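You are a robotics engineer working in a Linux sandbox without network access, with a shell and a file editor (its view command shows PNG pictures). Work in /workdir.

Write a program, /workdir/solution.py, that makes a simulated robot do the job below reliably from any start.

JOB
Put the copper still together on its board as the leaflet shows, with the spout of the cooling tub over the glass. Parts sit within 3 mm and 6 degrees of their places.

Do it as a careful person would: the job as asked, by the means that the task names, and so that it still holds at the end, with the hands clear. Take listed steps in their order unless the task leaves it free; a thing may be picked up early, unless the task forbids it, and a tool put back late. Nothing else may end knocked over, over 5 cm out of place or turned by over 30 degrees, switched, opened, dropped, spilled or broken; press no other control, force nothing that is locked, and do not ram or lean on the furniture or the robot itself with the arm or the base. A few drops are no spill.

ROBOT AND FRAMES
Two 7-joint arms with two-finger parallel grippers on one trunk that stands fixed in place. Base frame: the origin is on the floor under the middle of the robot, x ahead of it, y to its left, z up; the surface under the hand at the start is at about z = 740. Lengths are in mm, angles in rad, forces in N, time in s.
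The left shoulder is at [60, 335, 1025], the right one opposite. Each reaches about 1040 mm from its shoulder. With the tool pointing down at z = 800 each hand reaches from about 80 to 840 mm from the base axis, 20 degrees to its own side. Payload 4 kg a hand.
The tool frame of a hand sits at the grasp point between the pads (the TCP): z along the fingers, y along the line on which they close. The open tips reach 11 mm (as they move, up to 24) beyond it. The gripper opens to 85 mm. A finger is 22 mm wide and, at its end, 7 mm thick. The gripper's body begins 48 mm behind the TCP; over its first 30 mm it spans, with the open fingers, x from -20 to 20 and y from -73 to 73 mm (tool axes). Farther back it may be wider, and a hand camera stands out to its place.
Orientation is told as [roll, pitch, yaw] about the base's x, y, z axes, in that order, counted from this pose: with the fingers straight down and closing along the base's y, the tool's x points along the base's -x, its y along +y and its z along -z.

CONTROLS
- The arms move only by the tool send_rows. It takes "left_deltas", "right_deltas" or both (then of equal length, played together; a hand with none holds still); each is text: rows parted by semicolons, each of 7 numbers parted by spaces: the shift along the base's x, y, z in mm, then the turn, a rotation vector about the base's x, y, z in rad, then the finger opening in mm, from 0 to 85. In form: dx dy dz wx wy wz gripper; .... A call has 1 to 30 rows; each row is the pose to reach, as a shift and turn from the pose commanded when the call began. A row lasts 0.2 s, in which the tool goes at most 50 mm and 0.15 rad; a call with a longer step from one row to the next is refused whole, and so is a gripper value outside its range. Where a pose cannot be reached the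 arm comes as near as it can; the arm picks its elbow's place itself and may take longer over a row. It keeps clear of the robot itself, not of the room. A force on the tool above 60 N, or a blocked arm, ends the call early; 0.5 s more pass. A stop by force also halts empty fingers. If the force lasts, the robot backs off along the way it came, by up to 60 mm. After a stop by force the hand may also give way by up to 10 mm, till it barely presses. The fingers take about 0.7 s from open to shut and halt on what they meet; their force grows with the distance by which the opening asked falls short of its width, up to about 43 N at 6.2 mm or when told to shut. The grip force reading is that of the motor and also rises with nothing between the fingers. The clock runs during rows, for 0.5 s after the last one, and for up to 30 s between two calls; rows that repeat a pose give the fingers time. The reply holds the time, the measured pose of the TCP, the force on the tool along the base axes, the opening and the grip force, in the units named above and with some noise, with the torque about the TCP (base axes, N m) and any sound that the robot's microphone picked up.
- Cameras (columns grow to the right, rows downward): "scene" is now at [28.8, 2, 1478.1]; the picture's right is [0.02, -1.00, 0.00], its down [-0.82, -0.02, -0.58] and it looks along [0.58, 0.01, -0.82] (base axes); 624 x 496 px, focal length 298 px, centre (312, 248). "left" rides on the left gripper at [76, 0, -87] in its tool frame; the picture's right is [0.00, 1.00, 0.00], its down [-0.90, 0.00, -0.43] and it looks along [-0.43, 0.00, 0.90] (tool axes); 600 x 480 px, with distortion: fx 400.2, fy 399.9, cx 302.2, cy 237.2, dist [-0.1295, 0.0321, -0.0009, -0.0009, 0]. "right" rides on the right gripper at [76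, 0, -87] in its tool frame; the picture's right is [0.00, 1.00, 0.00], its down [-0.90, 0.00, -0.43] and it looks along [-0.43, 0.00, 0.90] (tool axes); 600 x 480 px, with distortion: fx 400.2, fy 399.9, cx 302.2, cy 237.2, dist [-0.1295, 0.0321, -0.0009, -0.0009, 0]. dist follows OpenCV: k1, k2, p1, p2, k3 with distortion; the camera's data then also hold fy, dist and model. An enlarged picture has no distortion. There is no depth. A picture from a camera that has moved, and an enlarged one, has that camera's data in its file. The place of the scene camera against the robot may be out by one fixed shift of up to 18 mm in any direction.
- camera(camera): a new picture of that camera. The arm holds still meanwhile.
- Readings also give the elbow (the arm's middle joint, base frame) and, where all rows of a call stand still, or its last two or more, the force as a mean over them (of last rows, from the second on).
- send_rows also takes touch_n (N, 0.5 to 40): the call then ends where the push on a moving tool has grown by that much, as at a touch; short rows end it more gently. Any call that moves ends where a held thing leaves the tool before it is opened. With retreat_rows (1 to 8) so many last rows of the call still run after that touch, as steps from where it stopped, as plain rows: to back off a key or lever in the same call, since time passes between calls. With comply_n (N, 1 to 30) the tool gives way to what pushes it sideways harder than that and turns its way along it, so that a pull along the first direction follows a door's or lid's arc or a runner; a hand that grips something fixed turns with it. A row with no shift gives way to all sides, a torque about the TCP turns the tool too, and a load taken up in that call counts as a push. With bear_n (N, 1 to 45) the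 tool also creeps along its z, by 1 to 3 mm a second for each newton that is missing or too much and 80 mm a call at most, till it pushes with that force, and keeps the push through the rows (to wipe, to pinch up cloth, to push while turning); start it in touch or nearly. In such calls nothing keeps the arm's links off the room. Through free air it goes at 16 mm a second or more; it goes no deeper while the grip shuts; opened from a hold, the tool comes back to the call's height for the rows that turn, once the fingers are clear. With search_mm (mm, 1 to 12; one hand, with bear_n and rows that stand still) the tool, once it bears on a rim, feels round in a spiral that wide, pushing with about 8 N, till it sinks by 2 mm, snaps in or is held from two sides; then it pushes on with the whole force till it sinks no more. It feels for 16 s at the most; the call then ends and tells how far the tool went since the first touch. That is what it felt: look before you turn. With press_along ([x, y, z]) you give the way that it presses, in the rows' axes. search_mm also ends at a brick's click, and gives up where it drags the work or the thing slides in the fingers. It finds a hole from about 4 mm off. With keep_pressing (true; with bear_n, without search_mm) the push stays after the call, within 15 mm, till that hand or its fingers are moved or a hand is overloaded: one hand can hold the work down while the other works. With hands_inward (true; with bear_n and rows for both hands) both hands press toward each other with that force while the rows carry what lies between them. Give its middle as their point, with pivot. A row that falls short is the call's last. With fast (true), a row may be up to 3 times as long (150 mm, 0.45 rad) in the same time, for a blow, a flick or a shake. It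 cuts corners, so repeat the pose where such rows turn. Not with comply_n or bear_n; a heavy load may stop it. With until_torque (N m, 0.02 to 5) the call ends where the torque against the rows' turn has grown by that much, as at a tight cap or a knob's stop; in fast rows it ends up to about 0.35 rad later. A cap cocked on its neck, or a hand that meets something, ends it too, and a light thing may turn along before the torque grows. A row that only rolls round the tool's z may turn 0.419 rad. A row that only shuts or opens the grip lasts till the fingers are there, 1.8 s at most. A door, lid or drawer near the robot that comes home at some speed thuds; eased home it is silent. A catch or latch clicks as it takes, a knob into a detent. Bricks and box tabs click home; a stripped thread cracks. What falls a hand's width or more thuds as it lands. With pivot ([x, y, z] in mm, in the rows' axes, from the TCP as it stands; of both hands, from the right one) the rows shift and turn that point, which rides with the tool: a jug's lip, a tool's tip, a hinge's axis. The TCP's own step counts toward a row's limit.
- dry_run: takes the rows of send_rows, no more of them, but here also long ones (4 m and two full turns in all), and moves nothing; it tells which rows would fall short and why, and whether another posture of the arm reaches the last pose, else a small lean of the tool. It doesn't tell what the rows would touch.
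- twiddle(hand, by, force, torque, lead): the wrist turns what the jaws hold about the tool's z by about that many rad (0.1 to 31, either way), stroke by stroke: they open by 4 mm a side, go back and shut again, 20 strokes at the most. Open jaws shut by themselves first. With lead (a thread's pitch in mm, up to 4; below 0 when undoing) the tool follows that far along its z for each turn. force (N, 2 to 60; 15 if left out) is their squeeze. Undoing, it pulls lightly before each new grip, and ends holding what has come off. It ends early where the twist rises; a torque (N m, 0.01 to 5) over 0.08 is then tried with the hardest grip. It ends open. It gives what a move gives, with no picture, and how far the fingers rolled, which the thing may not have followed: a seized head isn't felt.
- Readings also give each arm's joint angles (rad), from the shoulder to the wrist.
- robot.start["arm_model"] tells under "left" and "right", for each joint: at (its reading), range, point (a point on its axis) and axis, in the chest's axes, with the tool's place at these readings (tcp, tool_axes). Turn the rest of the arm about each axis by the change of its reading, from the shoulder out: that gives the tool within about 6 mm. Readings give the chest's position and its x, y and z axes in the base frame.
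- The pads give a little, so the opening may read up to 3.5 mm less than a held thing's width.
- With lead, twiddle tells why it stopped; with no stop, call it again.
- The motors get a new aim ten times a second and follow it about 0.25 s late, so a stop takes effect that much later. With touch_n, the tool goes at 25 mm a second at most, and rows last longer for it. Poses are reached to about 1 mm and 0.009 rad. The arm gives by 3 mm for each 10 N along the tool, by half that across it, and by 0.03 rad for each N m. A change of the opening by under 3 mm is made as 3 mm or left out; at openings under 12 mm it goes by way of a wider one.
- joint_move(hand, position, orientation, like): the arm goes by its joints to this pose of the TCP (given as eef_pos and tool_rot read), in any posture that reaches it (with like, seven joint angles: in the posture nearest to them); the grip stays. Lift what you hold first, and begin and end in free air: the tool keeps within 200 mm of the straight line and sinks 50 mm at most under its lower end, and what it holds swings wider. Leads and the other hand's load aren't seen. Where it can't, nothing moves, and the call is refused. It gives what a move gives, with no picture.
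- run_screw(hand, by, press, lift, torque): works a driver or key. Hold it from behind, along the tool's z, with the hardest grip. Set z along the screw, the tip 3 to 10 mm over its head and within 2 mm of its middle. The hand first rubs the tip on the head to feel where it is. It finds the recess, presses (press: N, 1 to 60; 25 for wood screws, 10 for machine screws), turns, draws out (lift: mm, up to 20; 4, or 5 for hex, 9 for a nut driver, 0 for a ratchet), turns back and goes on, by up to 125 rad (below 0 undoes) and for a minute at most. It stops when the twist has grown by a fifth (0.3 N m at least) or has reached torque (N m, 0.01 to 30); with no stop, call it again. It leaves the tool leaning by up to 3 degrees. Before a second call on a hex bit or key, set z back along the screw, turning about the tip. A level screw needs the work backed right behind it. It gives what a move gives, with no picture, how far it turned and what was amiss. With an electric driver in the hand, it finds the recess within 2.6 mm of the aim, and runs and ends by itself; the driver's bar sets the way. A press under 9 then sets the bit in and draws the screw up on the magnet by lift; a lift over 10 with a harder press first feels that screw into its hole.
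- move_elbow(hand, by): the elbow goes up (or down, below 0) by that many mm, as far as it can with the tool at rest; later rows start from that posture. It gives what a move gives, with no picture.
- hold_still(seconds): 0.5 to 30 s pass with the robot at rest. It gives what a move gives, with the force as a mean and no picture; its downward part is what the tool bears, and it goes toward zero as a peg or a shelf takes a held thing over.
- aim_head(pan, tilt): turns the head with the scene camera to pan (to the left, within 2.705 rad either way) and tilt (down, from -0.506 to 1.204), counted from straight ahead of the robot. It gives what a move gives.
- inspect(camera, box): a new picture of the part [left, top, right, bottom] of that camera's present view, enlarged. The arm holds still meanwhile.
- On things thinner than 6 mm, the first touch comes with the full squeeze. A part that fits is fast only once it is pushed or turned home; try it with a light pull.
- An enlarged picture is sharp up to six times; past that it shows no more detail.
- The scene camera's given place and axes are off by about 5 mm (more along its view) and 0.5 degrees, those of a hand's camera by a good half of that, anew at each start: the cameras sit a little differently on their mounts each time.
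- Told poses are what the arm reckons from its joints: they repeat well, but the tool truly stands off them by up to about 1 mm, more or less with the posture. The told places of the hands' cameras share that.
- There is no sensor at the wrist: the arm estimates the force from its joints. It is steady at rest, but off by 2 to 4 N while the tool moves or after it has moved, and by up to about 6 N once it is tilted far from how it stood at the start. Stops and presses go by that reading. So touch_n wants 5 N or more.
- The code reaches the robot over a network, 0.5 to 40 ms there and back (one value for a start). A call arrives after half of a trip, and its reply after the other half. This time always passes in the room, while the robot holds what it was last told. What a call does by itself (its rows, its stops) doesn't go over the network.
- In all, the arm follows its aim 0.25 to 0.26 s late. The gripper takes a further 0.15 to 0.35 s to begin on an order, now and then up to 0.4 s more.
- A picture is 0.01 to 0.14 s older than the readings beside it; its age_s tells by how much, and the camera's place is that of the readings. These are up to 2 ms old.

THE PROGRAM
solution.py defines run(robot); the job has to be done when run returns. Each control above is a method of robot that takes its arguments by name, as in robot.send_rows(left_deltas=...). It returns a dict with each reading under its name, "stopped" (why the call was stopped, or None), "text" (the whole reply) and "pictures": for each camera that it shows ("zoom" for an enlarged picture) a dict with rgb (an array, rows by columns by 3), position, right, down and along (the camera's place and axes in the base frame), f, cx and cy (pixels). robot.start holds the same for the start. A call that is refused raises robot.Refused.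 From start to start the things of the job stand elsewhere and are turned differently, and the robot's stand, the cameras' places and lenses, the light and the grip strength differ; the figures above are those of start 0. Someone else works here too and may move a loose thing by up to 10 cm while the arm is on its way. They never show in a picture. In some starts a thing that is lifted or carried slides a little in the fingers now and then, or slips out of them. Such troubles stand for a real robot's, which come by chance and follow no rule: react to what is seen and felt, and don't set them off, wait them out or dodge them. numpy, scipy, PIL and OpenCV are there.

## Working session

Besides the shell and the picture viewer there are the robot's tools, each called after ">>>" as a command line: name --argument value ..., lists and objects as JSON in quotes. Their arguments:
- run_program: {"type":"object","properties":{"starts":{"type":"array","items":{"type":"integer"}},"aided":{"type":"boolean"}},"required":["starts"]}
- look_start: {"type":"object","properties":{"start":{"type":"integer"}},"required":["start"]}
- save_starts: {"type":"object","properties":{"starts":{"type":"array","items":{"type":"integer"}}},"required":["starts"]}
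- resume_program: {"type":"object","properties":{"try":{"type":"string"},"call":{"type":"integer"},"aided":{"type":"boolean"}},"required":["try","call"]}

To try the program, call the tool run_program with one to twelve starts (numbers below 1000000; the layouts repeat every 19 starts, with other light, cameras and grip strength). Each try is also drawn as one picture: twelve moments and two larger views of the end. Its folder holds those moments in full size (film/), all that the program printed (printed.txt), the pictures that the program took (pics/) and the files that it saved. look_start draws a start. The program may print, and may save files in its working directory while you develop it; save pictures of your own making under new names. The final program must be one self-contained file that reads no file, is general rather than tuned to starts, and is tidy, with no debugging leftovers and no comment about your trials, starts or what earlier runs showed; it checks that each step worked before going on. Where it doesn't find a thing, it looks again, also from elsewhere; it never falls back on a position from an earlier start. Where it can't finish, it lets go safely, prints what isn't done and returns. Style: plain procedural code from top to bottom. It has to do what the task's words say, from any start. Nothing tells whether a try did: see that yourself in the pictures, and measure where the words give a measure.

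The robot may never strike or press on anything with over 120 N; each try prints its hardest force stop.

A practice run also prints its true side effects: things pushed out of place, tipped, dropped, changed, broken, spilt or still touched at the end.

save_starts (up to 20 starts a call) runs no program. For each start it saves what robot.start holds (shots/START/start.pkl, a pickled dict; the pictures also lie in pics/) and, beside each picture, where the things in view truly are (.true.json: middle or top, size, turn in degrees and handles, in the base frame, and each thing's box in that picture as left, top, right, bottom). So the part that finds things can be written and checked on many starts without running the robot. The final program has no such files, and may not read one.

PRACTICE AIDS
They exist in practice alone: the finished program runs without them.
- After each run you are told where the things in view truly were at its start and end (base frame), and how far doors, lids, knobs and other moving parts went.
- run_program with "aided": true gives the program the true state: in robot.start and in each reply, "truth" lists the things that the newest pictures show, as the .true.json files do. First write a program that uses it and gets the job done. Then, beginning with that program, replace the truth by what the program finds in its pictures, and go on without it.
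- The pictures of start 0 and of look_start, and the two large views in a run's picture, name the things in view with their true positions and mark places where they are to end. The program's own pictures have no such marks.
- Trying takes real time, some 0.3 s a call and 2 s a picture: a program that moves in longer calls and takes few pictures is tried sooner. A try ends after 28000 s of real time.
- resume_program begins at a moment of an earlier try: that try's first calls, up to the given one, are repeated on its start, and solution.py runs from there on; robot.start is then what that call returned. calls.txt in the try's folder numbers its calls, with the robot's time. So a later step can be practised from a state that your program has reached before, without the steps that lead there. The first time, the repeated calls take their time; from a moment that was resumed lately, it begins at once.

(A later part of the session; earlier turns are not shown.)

```bash
cd /workdir && cat solution.py dev/mk.sh dev/wrap.py dev/hooks.py dev/replay.py dev/data.py
```

```text
import sys; sys.path.insert(0,'/workdir/dev')
def run(robot):
    import wrap; wrap.main(robot)
#!/bin/bash
cat /workdir/src/[a-z]_*.py > /workdir/dev/still.py
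import sys,time,pickle,functools,traceback
import numpy as np
from dl import *
LOG=open('log.txt','w',buffering=1); TRUTH={}; REC=[]; NP=[0]
def log(*a): print(*a,file=LOG)
def r(x,n=1): return np.round(np.asarray(x,float),n).tolist()
class Proxy:
    def __init__(s,robot):
        s.r=robot; s.start=robot.start; s.Refused=robot.Refused; s.n=0; s.see(robot.start); REC.append(('start',{},s.slim(robot.start)))
    def slim(s,o):
        o=dict(o); o['pictures']={k:dict(p,rgb=cv2.imencode('.png',np.asarray(p['rgb']))[1]) for k,p in (o.get('pictures') or {}).items()}; return o
    def see(s,o):
        for t in o.get('truth') or []:
            if t['name']=='iron tripod': continue
            TRUTH[KIND.get(t['name'],t['name'])]=t
        if o.get('truth'): TRUTH['last']=o['truth']
    def __getattr__(s,k):
        def f(**kw):
            o=getattr(s.r,k)(**kw); s.n+=1; s.see(o); REC.append((k,kw,s.slim(o))); NP[0]=s.n
            if k=='send_rows':
                h='left' if 'left_deltas' in kw else 'right'; rows=kw[h+'_deltas'].split(';')
                log('  #%d %s %d rows %s %s-> %s %s w%.1f F%s %s'%(s.n,h[0],len(rows),r(rows[-1].split()[:3]),{a:b for a,b in kw.items() if 'deltas' not in a} or '',o[h+'_eef_pos'],r(o[h+'_tool_rot'],2),o[h+'_gripper_width'],r(o[h+'_wrist_force'],0),o['stopped'] or ''),*[l for l in o['text'].split('\n') if 'reach' in l or 'sound' in l or 'heard' in l])
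            elif k=='dry_run' and 'every row' not in o['text']: log('  #%d dry'%s.n,o['text'][:300])
            return o
        return f
def err(name,P):
    c=[tp(t) for t in TRUTH.get('last',[]) if KIND.get(t['name'],t['name'])==name.rstrip(' 12')]
    if not c: return None
    Q=min((q for _,q in c),key=lambda q:norm(q[:2,3]-P[:2,3])); return r(P[:3,3]-Q[:3,3]),r(np.degrees(np.arctan2(*(Q[:3,:3].T@P[:3,:3])[1::-1,0])),0)
def pz(P): return r(P[:3,3]),r(Rotation.from_matrix(P[:3,:3]).as_euler('xyz',degrees=True))
import os
SHOTS=[os.environ.get('SHOTS')]
def shot(v,label,items):
    if not SHOTS[0]: return
    im=draw(v,items); cv2.putText(im,'#%d %s'%(NP[0],label),(4,16),0,0.55,(255,255,0),2)
    cv2.imwrite('%s/%04d_%s.png'%(SHOTS[0],NP[0],label.replace(' ','_')),im[...,::-1])
def hook(name,after):
    f=getattr(S,name)
    @functools.wraps(f)
    def g(*a,**k):
        out=f(*a,**k); after(out,*a,**k); return out
    setattr(S,name,g)
def main(robot,fn=None):
    t0=time.time(); p=Proxy(robot)
    import hooks; hooks.install(sys.modules[__name__])
    try: (fn or S.run)(p)
    except Exception: log(traceback.format_exc()); print(traceback.format_exc()[-150:])
    finally: pickle.dump(REC if not SHOTS[0] else [],open('rec.pkl','wb')); log('real %.0f s'%(time.time()-t0))
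import numpy as np
def install(W):
    S=W.S; log=W.log; r=W.r; last={}
    W.hook('score_in',lambda o,*a,**k:last.update(s=o))
    def tr(o,n,v,*a,**k):
        log('#%d track'%W.NP[0],n,v['camera'],o,'%.2f'%last['s'],W.pz(S.things[n]),W.err(n,S.things[n])); W.shot(v,'track '+n,[(S.mesh_of(n),S.things[n])])
    W.hook('track',tr)
    W.hook('search',lambda o,*a,**k:last.update(q=o[0]))
    W.hook('seek',lambda o,n,v,*a,**k:log('#%d seek'%W.NP[0],n,v['camera'],o,'%.2f'%last['q'],W.pz(S.things[n]) if o else ''))
    W.hook('calibrate',lambda o,*a:log('mounts',{k:W.pz(m) for k,m in S.mounts.items()},'board',W.pz(S.things['board'])))
    def pa(o,*a):
        log('  #%d pause'%W.NP[0],*[(S.readings[h+'_eef_pos'],S.readings[h+'_gripper_width'],S.readings[h+'_wrist_force']) for h in S.SIDES if abs(S.readings[h+'_eef_pos'][1])<690])
    W.hook('pause',pa)
    W.hook('hand_view',lambda o,*a,**k:last.update(v=o))
    def pl(o,n,*a,**k):
        cost,hand,grip,goal=o; T=S.things[n]@grip; G=goal@grip
        log('#%d PLAN'%W.NP[0],n,hand,'cost %.1f lean %.2f'%(cost,T[2,0]),'roll',r([S.posture(hand,T)[4],S.posture(hand,G)[4]]),'span',r([S.posture(hand,T)[2],S.posture(hand,G)[2]],0))
    W.hook('plan',pl)
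    f0=S.look_in_hand
    def lih(robot,hand):
        n,before=S.held[hand]
        try: f0(robot,hand)
        finally:
            P=S.tool(hand)@S.held[hand][1]; d=S.held[hand][1]@np.linalg.inv(before)
            log('#%d inhand'%W.NP[0],n,'%.2f'%last['s'],'change',W.pz(d),'pose',W.pz(P),W.err(n,P)); W.shot(last['v'],'inhand '+n,[(S.mesh_of(n),P)])
    S.look_in_hand=lih
    f1=S.track_still
    def ts(v,*a,**k):
        b=S.things['board']
        try: return f1(v,*a,**k)
        finally:
            log('#%d still'%W.NP[0],'%.2f'%last['s'],'change',W.pz(np.linalg.inv(b)@S.things['board']),W.err('board',S.things['board']))
            W.shot(v,'still',[(S.mesh_of(n),S.things[n]) for n in ['board']+S.built]+[(S.mesh_of(n),S.tool(h)@p) for h,(n,p) in S.held.items()])
    S.track_still=ts
    def pi(o,robot,hand,n,goal):
        P=S.things[n]; log('#%d PLACED'%W.NP[0],n,'%.2f'%S.score_in(last['v'],S.mesh_of(n),P,S.bodies(n)),'off',W.pz(np.linalg.inv(S.things['board']@S.frame(S.SEATS[n][0]))@P),W.err(n,P)); W.shot(last['v'],'placed '+n,[(S.mesh_of(n),P)])
    W.hook('put_in',pi)
    def cheat(n):
        Q=[W.tp(t)[1] for t in W.TRUTH['last'] if W.KIND.get(t['name'])==n][0]
        S.things[n]=S.things[n].copy(); S.things[n][:3,:3]=Q[:3,:3]
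        if n=='thermometer': pass
    S.cheat=cheat
    S.print=lambda *a:log('#%d PRINT'%W.NP[0],*a)
    def note(what,n,*a):
        inv=np.linalg.inv
        if what=='hand':
            sc,T,g,f,s=a
            c=[t for t in W.TRUTH.get('last',[]) if W.KIND.get(t['name'])==S.kind(n)]
            c=min(c,key=lambda t:np.linalg.norm(T[:3,3]-t['centre'])) if c else None
            log('   hand',r(sc,2),'slid',W.pz(inv(T)@s@inv(g)@T),'true',c and (r(S.place(inv(T),c['centre'])),c['foot_top_z'][1]-c['foot_top_z'][0]))
        if what=='drop':
            log('DROP',n,r(S.missing[n]),[t for t in W.TRUTH['last'] if W.KIND.get(t['name'])==S.kind(n)])
    S.note=note
"""replay.py RUN [LAST]: replays the recorded replies; overlays go to /workdir/pics/rp"""
import sys,os,pickle,glob,shutil,cv2
def load(run):
    run=glob.glob('/workdir/runs/%s*'%run)[0]
    rec=pickle.load(open(run+'/rec.pkl','rb'))
    return rec
def fat(o):
    o=dict(o); o['pictures']={k:dict(p,rgb=cv2.imdecode(p['rgb'],1)) for k,p in o['pictures'].items()}; return o
class End(BaseException): pass
class Fake:
    Refused=type('Refused',(Exception,),{})
    def __init__(s,rec,last=10**9): s.rec=rec; s.start=fat(rec[0][2]); s.n=0; s.last=last
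    def __getattr__(s,k):
        def f(**kw):
            s.n+=1
            if s.n>=len(s.rec) or s.n>s.last or s.rec[s.n][0]!=k: raise End('at %d: %s'%(s.n,k))
            return fat(s.rec[s.n][2])
        return f
def replay(run,last=10**9,out='/workdir/pics/rp'):
    shutil.rmtree(out,ignore_errors=True); os.makedirs(out); os.chdir(out); os.environ['SHOTS']=out
    import wrap
    try: wrap.main(Fake(load(run),last))
    except End as e: print('end',e)
    return wrap
if __name__=='__main__': replay(sys.argv[1],int(sys.argv[2]) if len(sys.argv)>2 else 10**9)
from dl import *
import replay,re,ast
def views(run):
    """(call, label, hand, picture, tool, width, truth) of all hand pictures"""
    rec=replay.load(run); rd=dict(rec[0][2]); out=[]
    L=open(glob.glob('/workdir/runs/%s*/log.txt'%run)[0]).read().split('\n'); lab={}
    for l in L:
        m=re.match(r'#(\d+) (track|inhand|still|PLACED|seek) ?([a-z ]+?\d?)? (left|right|\d)',l)
        if m: lab.setdefault(int(m.group(1)),(m.group(2),(m.group(3) or '').strip()))
    for n,(k,kw,o) in enumerate(rec):
        rd.update({a:b for a,b in o.items() if a not in('pictures','truth')})
        if k=='inspect' and kw['camera']!='scene':
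            h=kw['camera']; out.append((n,lab.get(n,('','')),h,o,hand_poses(rd[h+'_eef_pos'],rd[h+'_tool_rot']),rd[h+'_gripper_width'],o.get('truth')))
    return out
def mk(x):
    n,lab,h,o,T,w,truth=x; w=round(w)
    return S.make_view(replay.fat(o)['pictures']['zoom'],h,[(S.fingers(max(w-1,0),w+2),T)])
def tposes(truth): return [tp(t) for t in truth if KIND.get(t['name'],t['name']) in MESHES]
```

```bash
cd /workdir && cat dev/dl.py mont.py; ls runs | tr '\n' ' '; ls shots | tr '\n' ' '; ls pics | head -100 | tr '\n' ' '; du -sh runs; df -h . | tail -1
```

```text
import sys,pickle,glob,json; sys.path.insert(0,'/workdir/dev')
import still as S
from still import *
from rect import mont
np.set_printoptions(precision=2,suppress=True,linewidth=200)
KIND={'still board':'board','spirit burner':'burner','iron tripod':'tripod','copper boiler':'boiler','brass sieve':'sieve','onion head':'head','tasting glass':'glass','cooling tub':'tub','copper coil':'coil','swan neck':'neck','dial thermometer':'thermometer','cider bottle':'bottle'}
def tp(t):
    k=KIND.get(t['name'],t['name']); P=frame([*t['centre'][:2],t['foot_top_z'][0]],[0,0,np.radians(t['yaw'])])
    return k,P@frame([{'tub':-13.5,'tripod':-3.6}.get(k,0),0,0])
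def draw(v,items,gamma=0.75):
    rgb=np.asarray(v['picture']['rgb']); sc=rgb.shape[1]/v['size'][0]
    im=np.ascontiguousarray((255*(rgb/255)**gamma).astype(np.uint8))
    for n,(m,P) in enumerate(items):
        pts=outline(m,P,v,[x for j,x in enumerate(items) if j!=n],count=600)[0]
        for p in (pixels(v,place(inv(eye(v))@P,pts))+0.5)*sc-0.5: cv2.circle(im,(int(p[0]*16),int(p[1]*16)),11,(0,255,255),-1,cv2.LINE_AA,4)
    return im
SURV=sorted(glob.glob('/workdir/runs/011_*/views.pkl')+glob.glob('/workdir/runs/012_*/views.pkl'))
def stitch(pics,f=900.):
    c=pics[0]; H,W=c['rgb'].shape[:2]
    lo=np.array([-min(c['cx']/c['f'],1.2),-0.68]); hi=np.array([min(c['cx']/c['f'],1.2),0.5]); size=((hi-lo)*f).astype(int); cx,cy=-lo*f
    out=np.zeros((size[1],size[0],3),np.uint8)
    for p in pics:
        s=f/p['f']; M=np.array([[s,0,cx-0.5-s*(p['cx']-0.5)],[0,s,cy-0.5-s*(p['cy']-0.5)]])
        cv2.warpAffine(np.ascontiguousarray(p['rgb']),M,tuple(map(int,size)),out,cv2.INTER_CUBIC,cv2.BORDER_TRANSPARENT)
    return dict(c,rgb=out,f=f,cx=cx,cy=cy)
import sys
from PIL import Image
# usage: mont.py out cols scale files...
out=sys.argv[1]; cols=int(sys.argv[2]); sc=float(sys.argv[3]); fs=sys.argv[4:]
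ims=[Image.open(f).convert('RGB') for f in fs]
ims=[i.resize((int(i.width*sc),int(i.height*sc)),Image.LANCZOS) for i in ims]
w=max(i.width for i in ims); h=max(i.height for i in ims)
W=Image.new('RGB',(w*cols,h*((len(ims)+cols-1)//cols)))
for k,i in enumerate(ims): W.paste(i,(w*(k%cols),h*(k//cols)))
W.save(out)
002_start8 003_start15 004_start8 005_start3 006_start12 007_start12 008_start8 009_start11 010_start14 010_start6 011_start0 011_start1 011_start2 011_start6 012_start22 012_start23 012_start24 012_start26 012_start27 012_start28 012_start29 012_start30 012_start31 012_start32 012_start34 012_start36 013_start38 014_start38 015_start38 016_start38 016_start39 016_start40 016_start41 016_start42 016_start43 017_start38 017_start39 017_start42 017_start44 017_start45 017_start46 017_start47 017_start48 017_start49 017_start50 017_start51 017_start52 0 1 10 11 12 13 14 15 16 17 18 2 3 4 5 6 7 8 9 a.png b.png m.png rp s_011_start0.png s_011_start1.png s_011_start2.png s_011_start6.png s_012_start22.png s_012_start23.png s_012_start24.png s_012_start26.png s_012_start27.png s_012_start28.png s_012_start29.png s_012_start30.png s_012_start31.png s_012_start32.png s_012_start34.png s_012_start36.png scenes0.png scenes1.png scenes2.png 1.2G	runs
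/dev/vda        252G  3.1G   79G   4% /
```

View /workdir/start0/pics/000_scene.png

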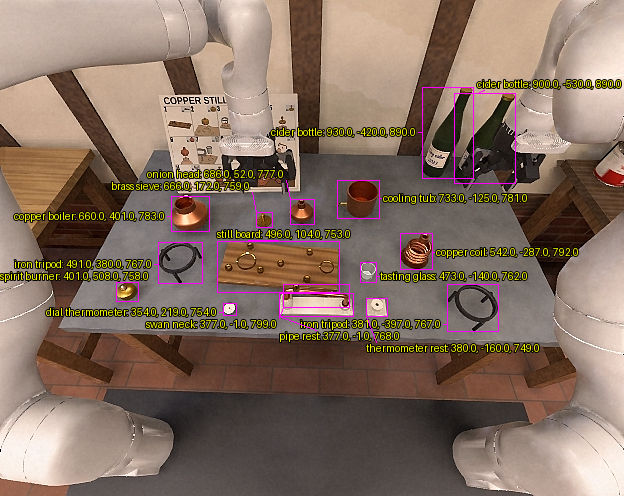

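```bash
cd /workdir && ls runs/017_start45 runs/017_start45/film; ls runs/017_start45/pics | wc -l; cat runs/017_start45/log.txt | grep -v '^  #' | head -150
```

```text
runs/017_start45:
calls.txt
film
film.png
log.txt
pics
printed.txt
rec.pkl
solution.py

runs/017_start45/film:
00_0s.png
01_24s.png
02_72s.png
03_123s.png
04_158s.png
05_201s.png
06_237s.png
07_301s.png
08_376s.png
09_463s.png
10_545s.png
11_655s.png
178
#18 seek board scene True 0.64 ([441.2, -111.7, 740.0], [0.0, -0.0, 89.3])
#18 seek leaflet scene True 0.58 ([743.6, 283.5, 740.0], [0.0, 0.0, -94.2])
#18 seek bottle 1 scene True 0.28 ([877.6, -515.9, 740.0], [0.0, -0.0, 0.5])
#18 seek bottle 2 scene True 0.30 ([831.3, -616.5, 740.0], [-0.0, 0.0, -0.6])
#18 seek pipe rest scene True 0.56 ([301.7, -12.0, 740.0], [0.0, 0.0, -98.4])
#18 seek thermometer rest scene True 0.62 ([321.7, -251.6, 740.0], [-0.0, 0.0, 89.8])
#18 seek tub scene True 0.65 ([713.7, -420.3, 740.0], [0.0, 0.0, 0.4])
#18 seek boiler scene True 0.67 ([541.9, 242.1, 740.0], [0.0, 0.0, -0.1])
#18 seek coil scene True 0.60 ([601.7, -117.0, 740.0], [0.0, -0.0, 1.4])
#18 seek head scene True 0.74 ([594.0, 8.4, 740.0], [0.0, 0.0, -0.1])
#18 seek neck scene True 0.72 ([301.7, -12.0, 748.0], [-0.0, -0.0, -98.5])
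#18 seek tripod 1 scene True 0.71 ([365.9, 251.5, 740.0], [0.0, 0.0, 24.5])
#18 seek tripod 2 scene True 0.68 ([397.6, -389.2, 740.0], [0.0, -0.0, 86.3])
#18 seek burner scene True 0.72 ([392.9, 369.7, 740.0], [-0.0, -0.0, 0.0])
#18 seek sieve scene True 0.71 ([446.8, 126.4, 740.0], [0.0, -0.0, 0.0])
#18 seek thermometer scene True 0.63 ([307.4, -353.9, 740.0], [0.0, -0.0, -0.3])
#18 seek glass scene True 0.54 ([433.8, -518.4, 740.0], [-0.0, -0.0, 0.0])
#23 track board left True 0.42 ([451.3, -121.2, 740.0], [0.0, -0.0, 89.5]) ([2.3, -1.2, 0.0], 0.0)
#27 track board left True 0.53 ([452.6, -118.8, 740.0], [0.0, 0.0, 89.3]) ([3.6, 1.2, 0.0], 0.0)
#31 track board left True 0.44 ([449.7, -114.9, 740.0], [0.0, 0.0, 89.4]) ([0.7, 5.1, 0.0], 0.0)
#35 track board left True 0.46 ([446.3, -119.7, 740.0], [0.0, 0.0, 89.3]) ([-2.7, 0.3, 0.0], 0.0)
#43 track board right True 0.52 ([451.4, -119.6, 740.0], [0.0, 0.0, 89.3]) ([2.4, 0.4, 0.0], 0.0)
#47 track board right True 0.56 ([450.4, -122.8, 740.0], [0.0, 0.0, 89.4]) ([1.4, -2.8, 0.0], 0.0)
#51 track board right True 0.49 ([449.3, -122.1, 740.0], [0.0, 0.0, 89.1]) ([0.3, -2.1, 0.0], 0.0)
#55 track board right True 0.59 ([449.0, -120.5, 740.0], [0.0, 0.0, 89.4]) ([-0.0, -0.5, 0.0], 0.0)
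#55 track pipe rest scene True 0.57 ([309.3, -19.7, 740.0], [0.0, -0.0, -98.5]) ([0.3, 0.3, -0.0], -1.0)
#55 track thermometer rest scene True 0.62 ([329.0, -260.4, 740.0], [-0.0, 0.0, 89.8]) ([-1.0, -0.4, -0.0], 180.0)
#55 track tub scene True 0.67 ([725.6, -432.7, 740.0], [0.0, 0.0, 0.5]) ([1.8, -2.5, -0.0], -137.0)
#55 track boiler scene True 0.69 ([551.9, 235.6, 740.0], [0.0, -0.0, -0.1]) ([2.9, 1.6, 0.0], -75.0)
#55 track coil scene True 0.59 ([611.9, -126.1, 740.0], [0.0, -0.0, 1.5]) ([1.9, -1.1, -0.0], -107.0)
#55 track head scene True 0.76 ([604.5, 0.2, 740.0], [0.0, 0.0, -0.1]) ([2.5, -0.8, -0.0], -82.0)
#55 track neck scene True 0.71 ([309.0, -20.1, 748.0], [0.0, -0.0, -98.4]) ([-0.0, -0.1, -0.0], -0.0)
#55 track tripod 1 scene True 0.67 ([374.0, 244.8, 740.0], [0.0, -0.0, 24.6]) ([1.7, 1.2, 0.0], 120.0)
#55 track tripod 2 scene True 0.72 ([405.0, -399.1, 740.0], [0.0, -0.0, 86.2]) ([-1.7, -0.5, -0.0], 0.0)
#55 track burner scene True 0.72 ([401.7, 363.4, 740.0], [0.0, -0.0, 0.0]) ([1.7, 2.4, 0.0], -158.0)
#55 track sieve scene True 0.71 ([455.8, 119.1, 740.0], [0.0, -0.0, 0.0]) ([1.8, 0.1, 0.0], 2.0)
#55 track thermometer scene True 0.62 ([314.4, -363.0, 740.0], [0.0, -0.0, -0.2]) ([-1.6, 0.0, 0.0], -34.0)
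#55 track glass scene True 0.54 ([441.6, -529.5, 740.0], [0.0, -0.0, 0.0]) ([-1.4, -0.5, -0.0], -136.0)
mounts {'scene': ([6.4, 0.1, -0.1], [0.5, 0.1, 0.1]), 'left': ([3.2, 1.2, -3.7], [0.3, -0.0, 0.3]), 'right': ([0.6, -1.0, 2.2], [-0.0, -0.3, 0.1])} board ([449.8, -120.5, 740.0], [0.0, 0.0, 89.1])
#55 PLAN burner left cost 0.5 lean -0.15 roll [0.3, 1.6] span [390.0, 672.0]
#61 track burner left True 0.75 ([399.7, 361.7, 740.0], [0.0, -0.0, 0.0]) ([-0.3, 0.7, 0.0], -158.0)
#65 track burner left True 0.75 ([399.5, 361.5, 740.0], [0.0, -0.0, 0.0]) ([-0.5, 0.5, 0.0], -158.0)
   hand [0.74, 0.75] slid ([-0.1, -0.4, -0.3], [0.1, 0.3, -0.1]) true ([0.2, 0.4, 14.4], 36.0)
#72 inhand burner 0.75 change ([-0.2, -0.4, -0.1], [0.1, 0.0, -0.0]) pose ([398.8, 361.9, 759.7], [0.0, 0.2, 0.4]) ([-0.2, 0.9, -0.3], -158.0)
   hand [0.61, 0.61] slid ([0.4, 0.4, -0.6], [-0.1, -0.1, -0.0]) true ([0.3, -0.3, 14.5], 36.0)
#77 inhand burner 0.61 change ([0.1, 0.4, -0.2], [-0.0, -0.0, -0.0]) pose ([448.5, -214.9, 783.9], [-0.1, -0.3, 14.1]) ([0.5, 0.1, -0.1], -157.0)
#79 still 0.27 change ([0.5, -0.3, 0.0], [-0.0, 0.0, 0.0]) ([1.1, -0.0, -0.0], 0.0)
#89 PLACED burner 0.64 off ([0.6, -0.5, 0.4], [0.1, -0.3, -75.0]) ([0.2, 0.6, 0.4], -157.0)
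#89 PLAN tripod 1 right cost 0.1 lean 0.00 roll [0.6, -0.2] span [638.0, 423.0]
#97 track tripod 1 right True 0.72 ([373.9, 242.5, 740.0], [-0.0, -0.0, 24.6]) ([1.6, -1.1, 0.0], 120.0)
#101 track tripod 1 right True 0.68 ([374.1, 242.1, 740.0], [-0.0, -0.0, 24.7]) ([1.7, -1.5, 0.0], 120.0)
   hand [0.78, 0.78] slid ([0.7, 0.2, -0.7], [0.3, 0.1, 2.4]) true ([-4.0, 43.7, 30.8], 54.0)
#108 inhand tripod 1 0.78 change ([0.3, 0.4, -0.1], [0.0, 0.0, 2.2]) pose ([375.1, 240.5, 760.5], [-0.1, -0.2, 22.6]) ([1.6, -1.1, 0.5], 121.0)
   hand [0.52, 0.54] slid ([0.9, -0.2, -0.8], [0.3, -0.0, 0.2]) true ([-3.9, 43.4, 30.3], 55.0)
#112 inhand tripod 1 0.54 change ([0.5, -0.1, -0.1], [-0.0, -0.0, -0.1]) pose ([449.3, -214.7, 786.1], [0.3, 0.0, -60.9]) ([-0.3, -1.7, 1.1], 120.0)
#114 still 0.51 change ([-0.7, 0.3, -0.0], [-0.0, -0.0, 0.1]) ([0.8, -0.7, -0.0], 0.0)
#124 PLACED tripod 1 0.57 off ([0.0, 0.6, 0.5], [0.0, 0.0, -150.5]) ([0.4, -0.6, 0.5], 120.0)
#124 PLAN tripod 2 right cost 0.1 lean -0.00 roll [-1.2, -0.9] span [402.0, 520.0]
#128 track tripod 2 right True 0.51 ([406.0, -398.3, 740.0], [0.0, -0.0, 86.3]) ([-0.7, 0.3, -0.0], 0.0)
#132 track tripod 2 right True 0.66 ([405.9, -398.3, 740.0], [0.0, -0.0, 86.4]) ([-0.8, 0.3, -0.0], 0.0)
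   hand [0.62, 0.62] slid ([-0.3, -0.1, -0.6], [0.3, 0.2, 1.6]) true ([-4.1, 43.4, 31.0], 54.0)
#139 inhand tripod 2 0.62 change ([-0.4, -0.0, -0.2], [0.1, 0.1, 1.6]) pose ([405.8, -397.2, 760.5], [0.1, -0.0, 84.8]) ([-0.9, 0.4, 0.5], -0.0)
   hand [0.53, 0.54] slid ([0.2, 0.4, -0.7], [0.2, 0.0, 0.1]) true ([-4.5, 43.1, 31.1], 55.0)
#143 inhand tripod 2 0.54 change ([-0.1, 0.5, -0.1], [-0.0, 0.0, -0.0]) pose ([450.6, -66.3, 785.7], [-0.1, 0.0, 149.4]) ([-0.5, -1.4, 0.7], 0.0)
#145 still 0.48 change ([-0.1, 0.6, 0.0], [-0.0, -0.0, 0.0]) ([0.2, -0.8, -0.0], 0.0)
#155 PLACED tripod 2 0.42 off ([-0.2, -0.5, 0.5], [0.0, 0.1, 59.9]) ([0.3, -1.2, 0.5], 0.0)
#155 PLAN boiler left cost 0.2 lean 0.15 roll [-0.4, -0.4] span [471.0, 654.0]
#162 track boiler left True 0.59 ([548.8, 235.3, 740.0], [0.0, -0.0, -0.1]) ([-0.2, 1.3, 0.0], -75.0)
#166 track boiler left True 0.57 ([548.8, 235.4, 740.0], [0.0, -0.0, -0.1]) ([-0.2, 1.4, 0.0], -75.0)
   hand [0.54, 0.55] slid ([0.5, -0.1, -0.5], [0.1, 0.0, -0.1]) true ([-6.2, 0.7, 47.1], 86.0)
#173 inhand boiler 0.55 change ([0.4, -0.1, -0.2], [0.1, 0.0, -0.1]) pose ([549.0, 235.2, 760.3], [0.1, -0.1, 0.1]) ([-0.0, 1.2, 0.3], -75.0)
   hand [0.49, 0.49] slid ([0.3, 0.2, 0.3], [-0.1, -0.1, -0.1]) true ([-5.8, 0.9, 47.4], 86.0)
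#177 inhand boiler 0.49 change ([0.4, 0.2, 0.2], [-0.1, -0.0, -0.1]) pose ([446.5, -216.3, 831.3], [-0.2, -0.0, -45.6]) ([0.5, 0.7, 0.3], -75.0)
#179 still 0.45 change ([0.8, -1.2, 0.0], [0.0, 0.0, -0.2]) ([1.4, -0.0, -0.0], 0.0)
#189 PLACED boiler 0.57 off ([-0.4, -0.6, -0.2], [0.2, -0.2, -135.0]) ([1.5, 0.6, 0.3], -74.0)
#189 PLAN sieve right cost 0.0 lean 0.00 roll [1.5, 1.5] span [606.0, 456.0]
#197 track sieve right True 0.76 ([455.6, 118.2, 740.0], [0.0, 0.0, 0.0]) ([1.6, -0.8, 0.0], 2.0)
#201 track sieve right True 0.67 ([455.9, 118.1, 740.0], [0.0, 0.0, 0.0]) ([1.9, -0.9, 0.0], 2.0)
   hand [0.68, 0.69] slid ([-0.2, 0.7, 0.0], [0.1, 0.6, -0.0]) true ([1.0, 0.1, 27.6], 38.0)
#208 inhand sieve 0.69 change ([0.1, 0.7, -0.1], [0.1, 0.1, 0.0]) pose ([456.1, 118.4, 760.2], [-0.0, 0.2, 0.0]) ([1.1, -0.6, 0.2], 2.0)
   hand [0.57, 0.59] slid ([0.1, 0.1, -0.5], [0.1, 0.7, 0.0]) true ([1.0, -0.1, 27.1], 39.0)
#212 inhand sieve 0.59 change ([0.2, 0.2, -0.2], [0.2, 0.1, 0.0]) pose ([448.9, -214.8, 910.8], [-0.1, 0.1, -30.9]) ([0.9, -0.8, 0.8], 2.0)
#214 still 0.61 change ([-0.6, 0.4, -0.0], [0.0, -0.0, 0.2]) ([1.0, -0.6, -0.0], 0.0)
#224 PLACED sieve 0.59 off ([-0.1, 0.0, -0.0], [0.1, 0.3, -120.0]) ([0.7, -0.7, 1.0], 2.0)
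#224 PLAN head right cost 0.0 lean 0.00 roll [0.5, 0.5] span [648.0, 477.0]
#228 track head right True 0.74 ([602.9, 0.0, 740.0], [0.0, -0.0, -0.1]) ([0.9, -1.0, 0.0], -82.0)
#232 track head right True 0.71 ([602.7, -0.4, 740.0], [0.0, -0.0, -0.1]) ([0.7, -1.4, 0.0], -82.0)
   hand [0.7, 0.73] slid ([1.0, 1.2, -0.4], [0.3, 0.5, 0.1]) true ([1.1, -0.3, 46.3], 75.0)
#239 inhand head 0.73 change ([0.9, 1.2, -0.1], [0.3, 0.2, 0.1]) pose ([603.3, -0.7, 759.8], [0.3, 0.5, -0.1]) ([0.3, -0.7, 0.8], -82.0)
   hand [0.71, 0.72] slid ([-0.0, 0.1, -0.5], [-0.1, 0.4, 0.1]) true ([0.9, -0.4, 46.8], 74.0)
#244 inhand head 0.72 change ([-0.2, 0.1, -0.2], [-0.1, 0.1, 0.1]) pose ([448.6, -216.2, 910.5], [0.0, -0.0, -16.1]) ([0.6, -1.2, 0.5], -82.0)
#246 still 0.61 change ([0.1, -0.1, 0.0], [-0.0, -0.0, 0.0]) ([1.1, -0.5, -0.0], 0.0)
#256 PLACED head 0.77 off ([0.2, -1.3, 0.5], [0.4, -0.1, -105.0]) ([1.1, -0.3, 1.0], -83.0)
#256 PLAN glass right cost 0.5 lean 0.00 roll [0.7, 0.8] span [433.0, 530.0]
#260 track glass right True 0.60 ([443.1, -530.2, 740.0], [0.0, -0.0, 0.0]) ([0.1, -1.2, -0.0], -136.0)
#264 track glass right True 0.58 ([443.1, -530.2, 740.0], [0.0, -0.0, 0.0]) ([0.1, -1.2, 0.0], -136.0)
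   hand [0.59, 0.58] slid ([0.1, 1.0, -0.7], [0.5, -0.0, -0.0]) true ([0.8, 0.4, 18.8], 45.0)
#271 inhand glass 0.58 change ([-0.2, 1.0, -0.3], [0.5, -0.1, -0.0]) pose ([443.1, -530.5, 760.4], [0.4, 0.2, 0.1]) ([-0.9, -0.5, 0.4], -136.0)
   hand [0.28, 0.28] slid ([-0.6, 0.1, -0.4], [0.2, -0.1, -0.0]) true ([0.2, -0.2, 18.3], 44.0)
#277 inhand glass 0.28 change ([-0.7, 0.1, -0.3], [0.2, -0.1, 0.0]) pose ([451.9, 12.0, 783.2], [0.1, 0.1, 74.2]) ([0.9, -1.0, 0.2], -136.0)
#279 still 0.59 change ([-1.1, 0.3, -0.0], [0.0, 0.0, 0.0]) ([0.8, -1.6, -0.0], 0.0)
#289 PLACED glass 0.15 off ([0.5, 0.1, 0.7], [0.1, 0.1, -15.0]) ([1.4, -1.1, 0.7], -136.0)
#293 track tub right True 0.60 ([724.4, -430.6, 740.0], [0.0, -0.0, -0.1]) ([0.5, -0.4, -0.0], -137.0)
#293 track tub right True 0.63 ([724.4, -430.6, 740.0], [-0.0, -0.0, 137.2]) ([0.5, -0.4, -0.0], 0.0)
#293 PLAN tub right cost 0.2 lean 0.00 roll [0.3, -1.2] span [655.0, 557.0]
#297 track tub right True 0.67 ([724.4, -431.2, 740.0], [-0.0, 0.0, 137.0]) ([0.5, -1.0, -0.0], -0.0)
#301 track tub right True 0.61 ([724.2, -431.4, 740.0], [-0.0, 0.0, 136.6]) ([0.3, -1.2, -0.0], -0.0)
   hand [0.61, 0.61] slid ([-1.1, 1.2, -0.7], [0.3, 0.2, -0.1]) true ([-7.2, 32.2, 41.0], 84.0)
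#308 inhand tub 0.61 change ([-0.1, 1.3, -0.2], [0.1, 0.1, 1.2]) pose ([723.6, -432.7, 760.1], [-0.3, -0.2, 135.4]) ([-0.1, -1.3, 1.1], -1.0)
   hand [0.37, 0.37] slid ([0.2, -0.8, -0.7], [0.3, 0.1, -0.2]) true ([-7.7, 32.2, 41.6], 83.0)
#312 inhand tub 0.37 change ([0.1, -0.7, -0.2], [0.1, 0.1, -0.2]) pose ([451.9, -66.2, 831.9], [-0.1, 0.1, 89.5]) ([-0.1, -0.7, 0.9], -1.0)
#314 still 0.58 change ([0.7, 0.7, 0.0], [-0.0, 0.0, -0.0]) ([0.1, -0.9, -0.0], 0.0)
#324 PLACED tub 0.47 off ([0.1, -1.7, -0.1], [-0.3, 0.1, -0.2]) ([0.7, -0.3, 0.4], 0.0)
#328 track coil right True 0.49 ([610.8, -125.7, 740.0], [0.0, -0.0, 2.6]) ([0.8, -0.7, -0.0], -106.0)
#328 track coil right True 0.59 ([610.7, -125.6, 740.0], [-0.0, -0.0, 110.0]) ([0.7, -0.6, -0.0], 1.0)
#328 PLAN coil right cost 0.1 lean 0.00 roll [-0.8, -1.4] span [604.0, 520.0]
#332 track coil right True 0.56 ([610.5, -125.4, 740.0], [-0.0, 0.0, 109.3]) ([0.5, -0.4, -0.0], 0.0)
#336 track coil right True 0.57 ([610.2, -125.4, 740.0], [-0.0, 0.0, 109.3]) ([0.2, -0.4, -0.0], 0.0)
   hand [0.63, 0.64] slid ([0.1, 0.7, -0.7], [0.0, 0.2, 0.0]) true ([-0.7, -0.2, 58.9], 104.0)
#343 inhand coil 0.64 change ([-0.2, 0.7, -0.2], [0.0, 0.2, -0.0]) pose ([610.5, -126.1, 759.9], [-0.1, 0.1, 109.4]) ([0.5, -1.1, 0.9], 0.0)
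   hand [0.53, 0.53] slid ([0.0, -0.7, -0.2], [0.1, 0.1, -0.1]) true ([-0.5, 0.0, 58.8], 105.0)
#347 inhand coil 0.53 change ([-0.0, -0.7, -0.1], [0.1, 0.0, -0.1]) pose ([451.5, -65.1, 905.9], [0.1, -0.2, 89.1]) ([0.5, -0.1, 0.9], 0.0)
#349 still 0.61 change ([0.3, -0.5, 0.0], [-0.0, 0.0, 0.0]) ([0.6, -0.6, -0.0], 0.0)
#359 PLACED coil 0.31 off ([-0.6, -1.8, 0.2], [-0.2, 0.1, 0.3]) ([0.1, -1.3, 0.9], 1.0)
#359 PLAN neck right cost 1.0 lean -0.20 roll [0.4, -1.8] span [471.0, 493.0]
#363 track neck right True 0.71 ([310.1, -21.1, 748.0], [-0.0, -0.0, -98.5]) ([1.1, -1.1, -0.0], -1.0)
#367 track neck right True 0.43 ([310.1, -22.2, 748.0], [-0.0, 0.0, -98.7]) ([1.1, -2.2, -0.0], -1.0)
   hand [0.41, 0.71] slid ([1.5, 0.9, -2.9], [0.4, 0.1, -0.2]) true ([6.9, -0.1, 34.0], 101.0)
#374 inhand neck 0.71 change ([1.5, 0.9, -2.9], [0.4, 0.1, -0.2]) pose ([310.0, -20.3, 769.9], [-0.8, -0.0, -98.6]) ([-0.0, -0.3, 1.9], -1.0)
   hand [0.64, 0.64] slid ([0.4, -0.8, 0.2], [-0.2, 0.0, 0.1]) true ([6.2, -0.4, 34.8], 102.0)
#379 inhand neck 0.64 change ([0.4, -0.8, 0.1], [-0.2, -0.0, 0.1]) pose ([451.6, -142.0, 940.3], [-0.1, 0.2, 89.2]) ([-0.4, -1.0, 2.3], 0.0)
#381 still 0.62 change ([0.2, 0.1, 0.0], [-0.0, 0.0, -0.1]) ([0.5, -0.5, -0.0], 0.0)
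#391 PLACED neck 0.62 off ([-1.3, -1.7, 0.4], [0.1, 0.4, -0.0]) ([-0.2, -0.8, 1.8], 0.0)
#395 track thermometer right True 0.51 ([316.3, -363.9, 740.0], [-0.0, 0.0, -0.4]) ([0.3, -0.9, 0.0], -34.0)
#395 track thermometer right True 0.52 ([316.3, -363.8, 740.0], [0.0, 0.0, 33.8]) ([0.3, -0.8, 0.0], -0.0)
#395 PLAN thermometer right cost 1.0 lean -0.30 roll [0.2, 0.7] span [349.0, 568.0]
#399 track thermometer right True 0.57 ([316.3, -364.5, 740.0], [0.0, 0.0, 33.6]) ([0.3, -1.5, 0.0], -0.0)
#403 track thermometer right True 0.57 ([316.0, -364.4, 740.0], [0.0, 0.0, 33.5]) ([-0.0, -1.4, 0.0], -0.0)
   hand [0.53, 0.67] slid ([1.7, 1.6, -1.5], [0.1, -1.1, -0.2]) true ([5.6, -0.5, 26.4], 28.0)
#410 inhand thermometer 0.67 change ([1.7, 1.6, -1.5], [0.1, -1.1, -0.2]) pose ([316.8, -365.3, 760.9], [0.4, 1.5, 33.8]) ([0.8, -1.3, 0.9], -0.0)
   hand [0.29, 0.31] slid ([-1.6, 0.0, 1.0], [-0.1, 1.2, 0.0]) true ([6.0, -0.1, 26.3], 29.0)
#415 inhand thermometer 0.31 change ([-0.8, 0.0, 0.0], [-0.1, 0.1, 0.2]) pose ([450.1, -190.8, 1029.0], [-0.2, -0.1, 88.7]) ([1.1, -0.8, 2.0], -0.0)
#417 still 0.66 change ([0.2, -1.0, -0.0], [0.0, -0.0, 0.0]) ([1.5, -0.3, -0.0], 0.0)
#427 PLACED thermometer 0.69 off ([-1.0, -2.1, 0.0], [-0.1, -0.4, 0.0]) ([0.5, -0.3, 0.8], 0.0)
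real 1659 s
```

View /workdir/runs/017_start45/film.png

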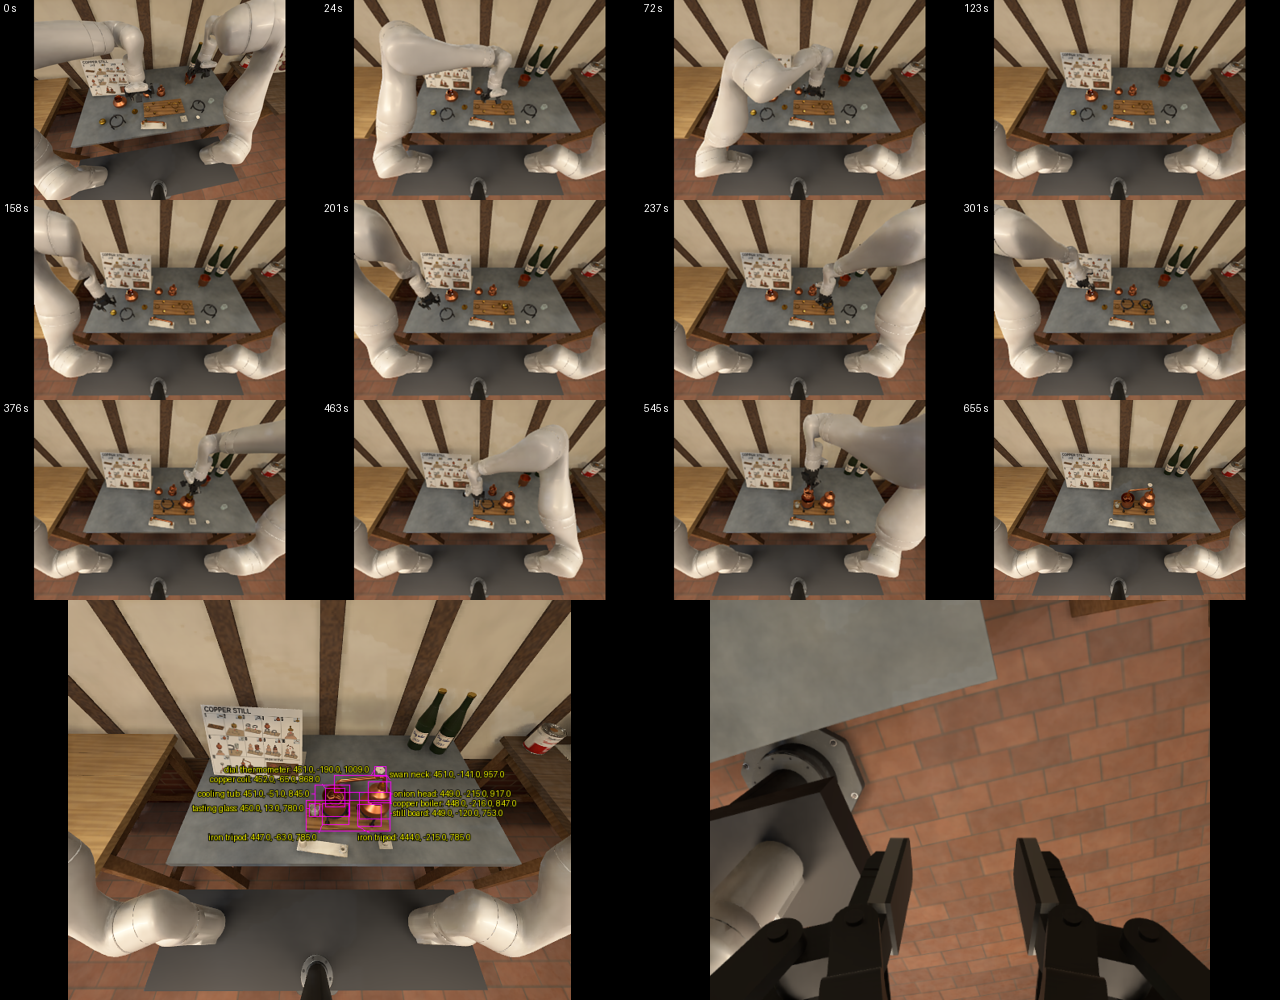

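```bash
cd /workdir && ls start0/pics; cat start0/pics/000_scene.true.json 2>/dev/null | head -60; ls shots/0 shots/0/pics; for r in 016_start38 016_start39 016_start40 016_start42 016_start43 017_start38 017_start39 017_start42 017_start44 017_start49 017_start50 017_start52; do echo == $r; grep -E 'PRINT|DROP' runs/$r/log.txt | cut -c1-400; done
```

```text
000_left.json
000_left.png
000_right.json
000_right.png
000_scene.json
000_scene.png
shots/0:
pics
start.pkl

shots/0/pics:
000_left.json
000_left.png
000_left.true.json
000_right.json
000_right.png
000_right.true.json
000_scene.json
000_scene.png
000_scene.true.json
== 016_start38
#399 PRINT the neck did not go in
#411 PRINT the neck did not go in
#423 PRINT the neck did not go in
#435 PRINT the neck did not go in
#436 PRINT not done neck
== 016_start39
#88 PRINT no way for the left hand
#89 PRINT no way for the left hand
#90 PRINT no way for the left hand
#91 PRINT no way for the left hand
#92 PRINT not done tripod 1
== 016_start40
#243 PRINT the head slipped out of the fingers
#266 PRINT the head is not where it was
#290 PRINT the head is not where it was
#313 PRINT the head is not where it was
#314 PRINT not done head
== 016_start42
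#94 PRINT no way for the right hand
#94 PRINT no way for the right hand
#94 PRINT no way for the right hand
#94 PRINT no way for the right hand
#94 PRINT not done tripod 1
== 016_start43
#72 PRINT the right hand was stopped on its way
#84 PRINT the burner did not go in
#96 PRINT the burner did not go in
#108 PRINT the burner did not go in
#109 PRINT not done burner
== 017_start38
== 017_start39
== 017_start42
== 017_start44
== 017_start49
#131 PRINT the tripod 2 is not where it was
#218 PRINT the sieve slipped out of the fingers
DROP sieve [272.1, 96.7, 778.8] [{'name': 'brass sieve', 'centre': [271.0, 97.0, 759.0], 'size': [49.0, 49.0, 38.0], 'yaw': 154.0, 'tilt': 0, 'foot_top_z': [740.0, 778.0]}]
#246 PRINT not done sieve
== 017_start50
== 017_start52
#116 PRINT the tripod 1 did not go in
#159 PRINT the tripod 2 did not go in
#171 PRINT the tripod 2 did not go in
#183 PRINT the tripod 2 did not go in
#195 PRINT the tripod 2 did not go in
#196 PRINT not done tripod 2
```

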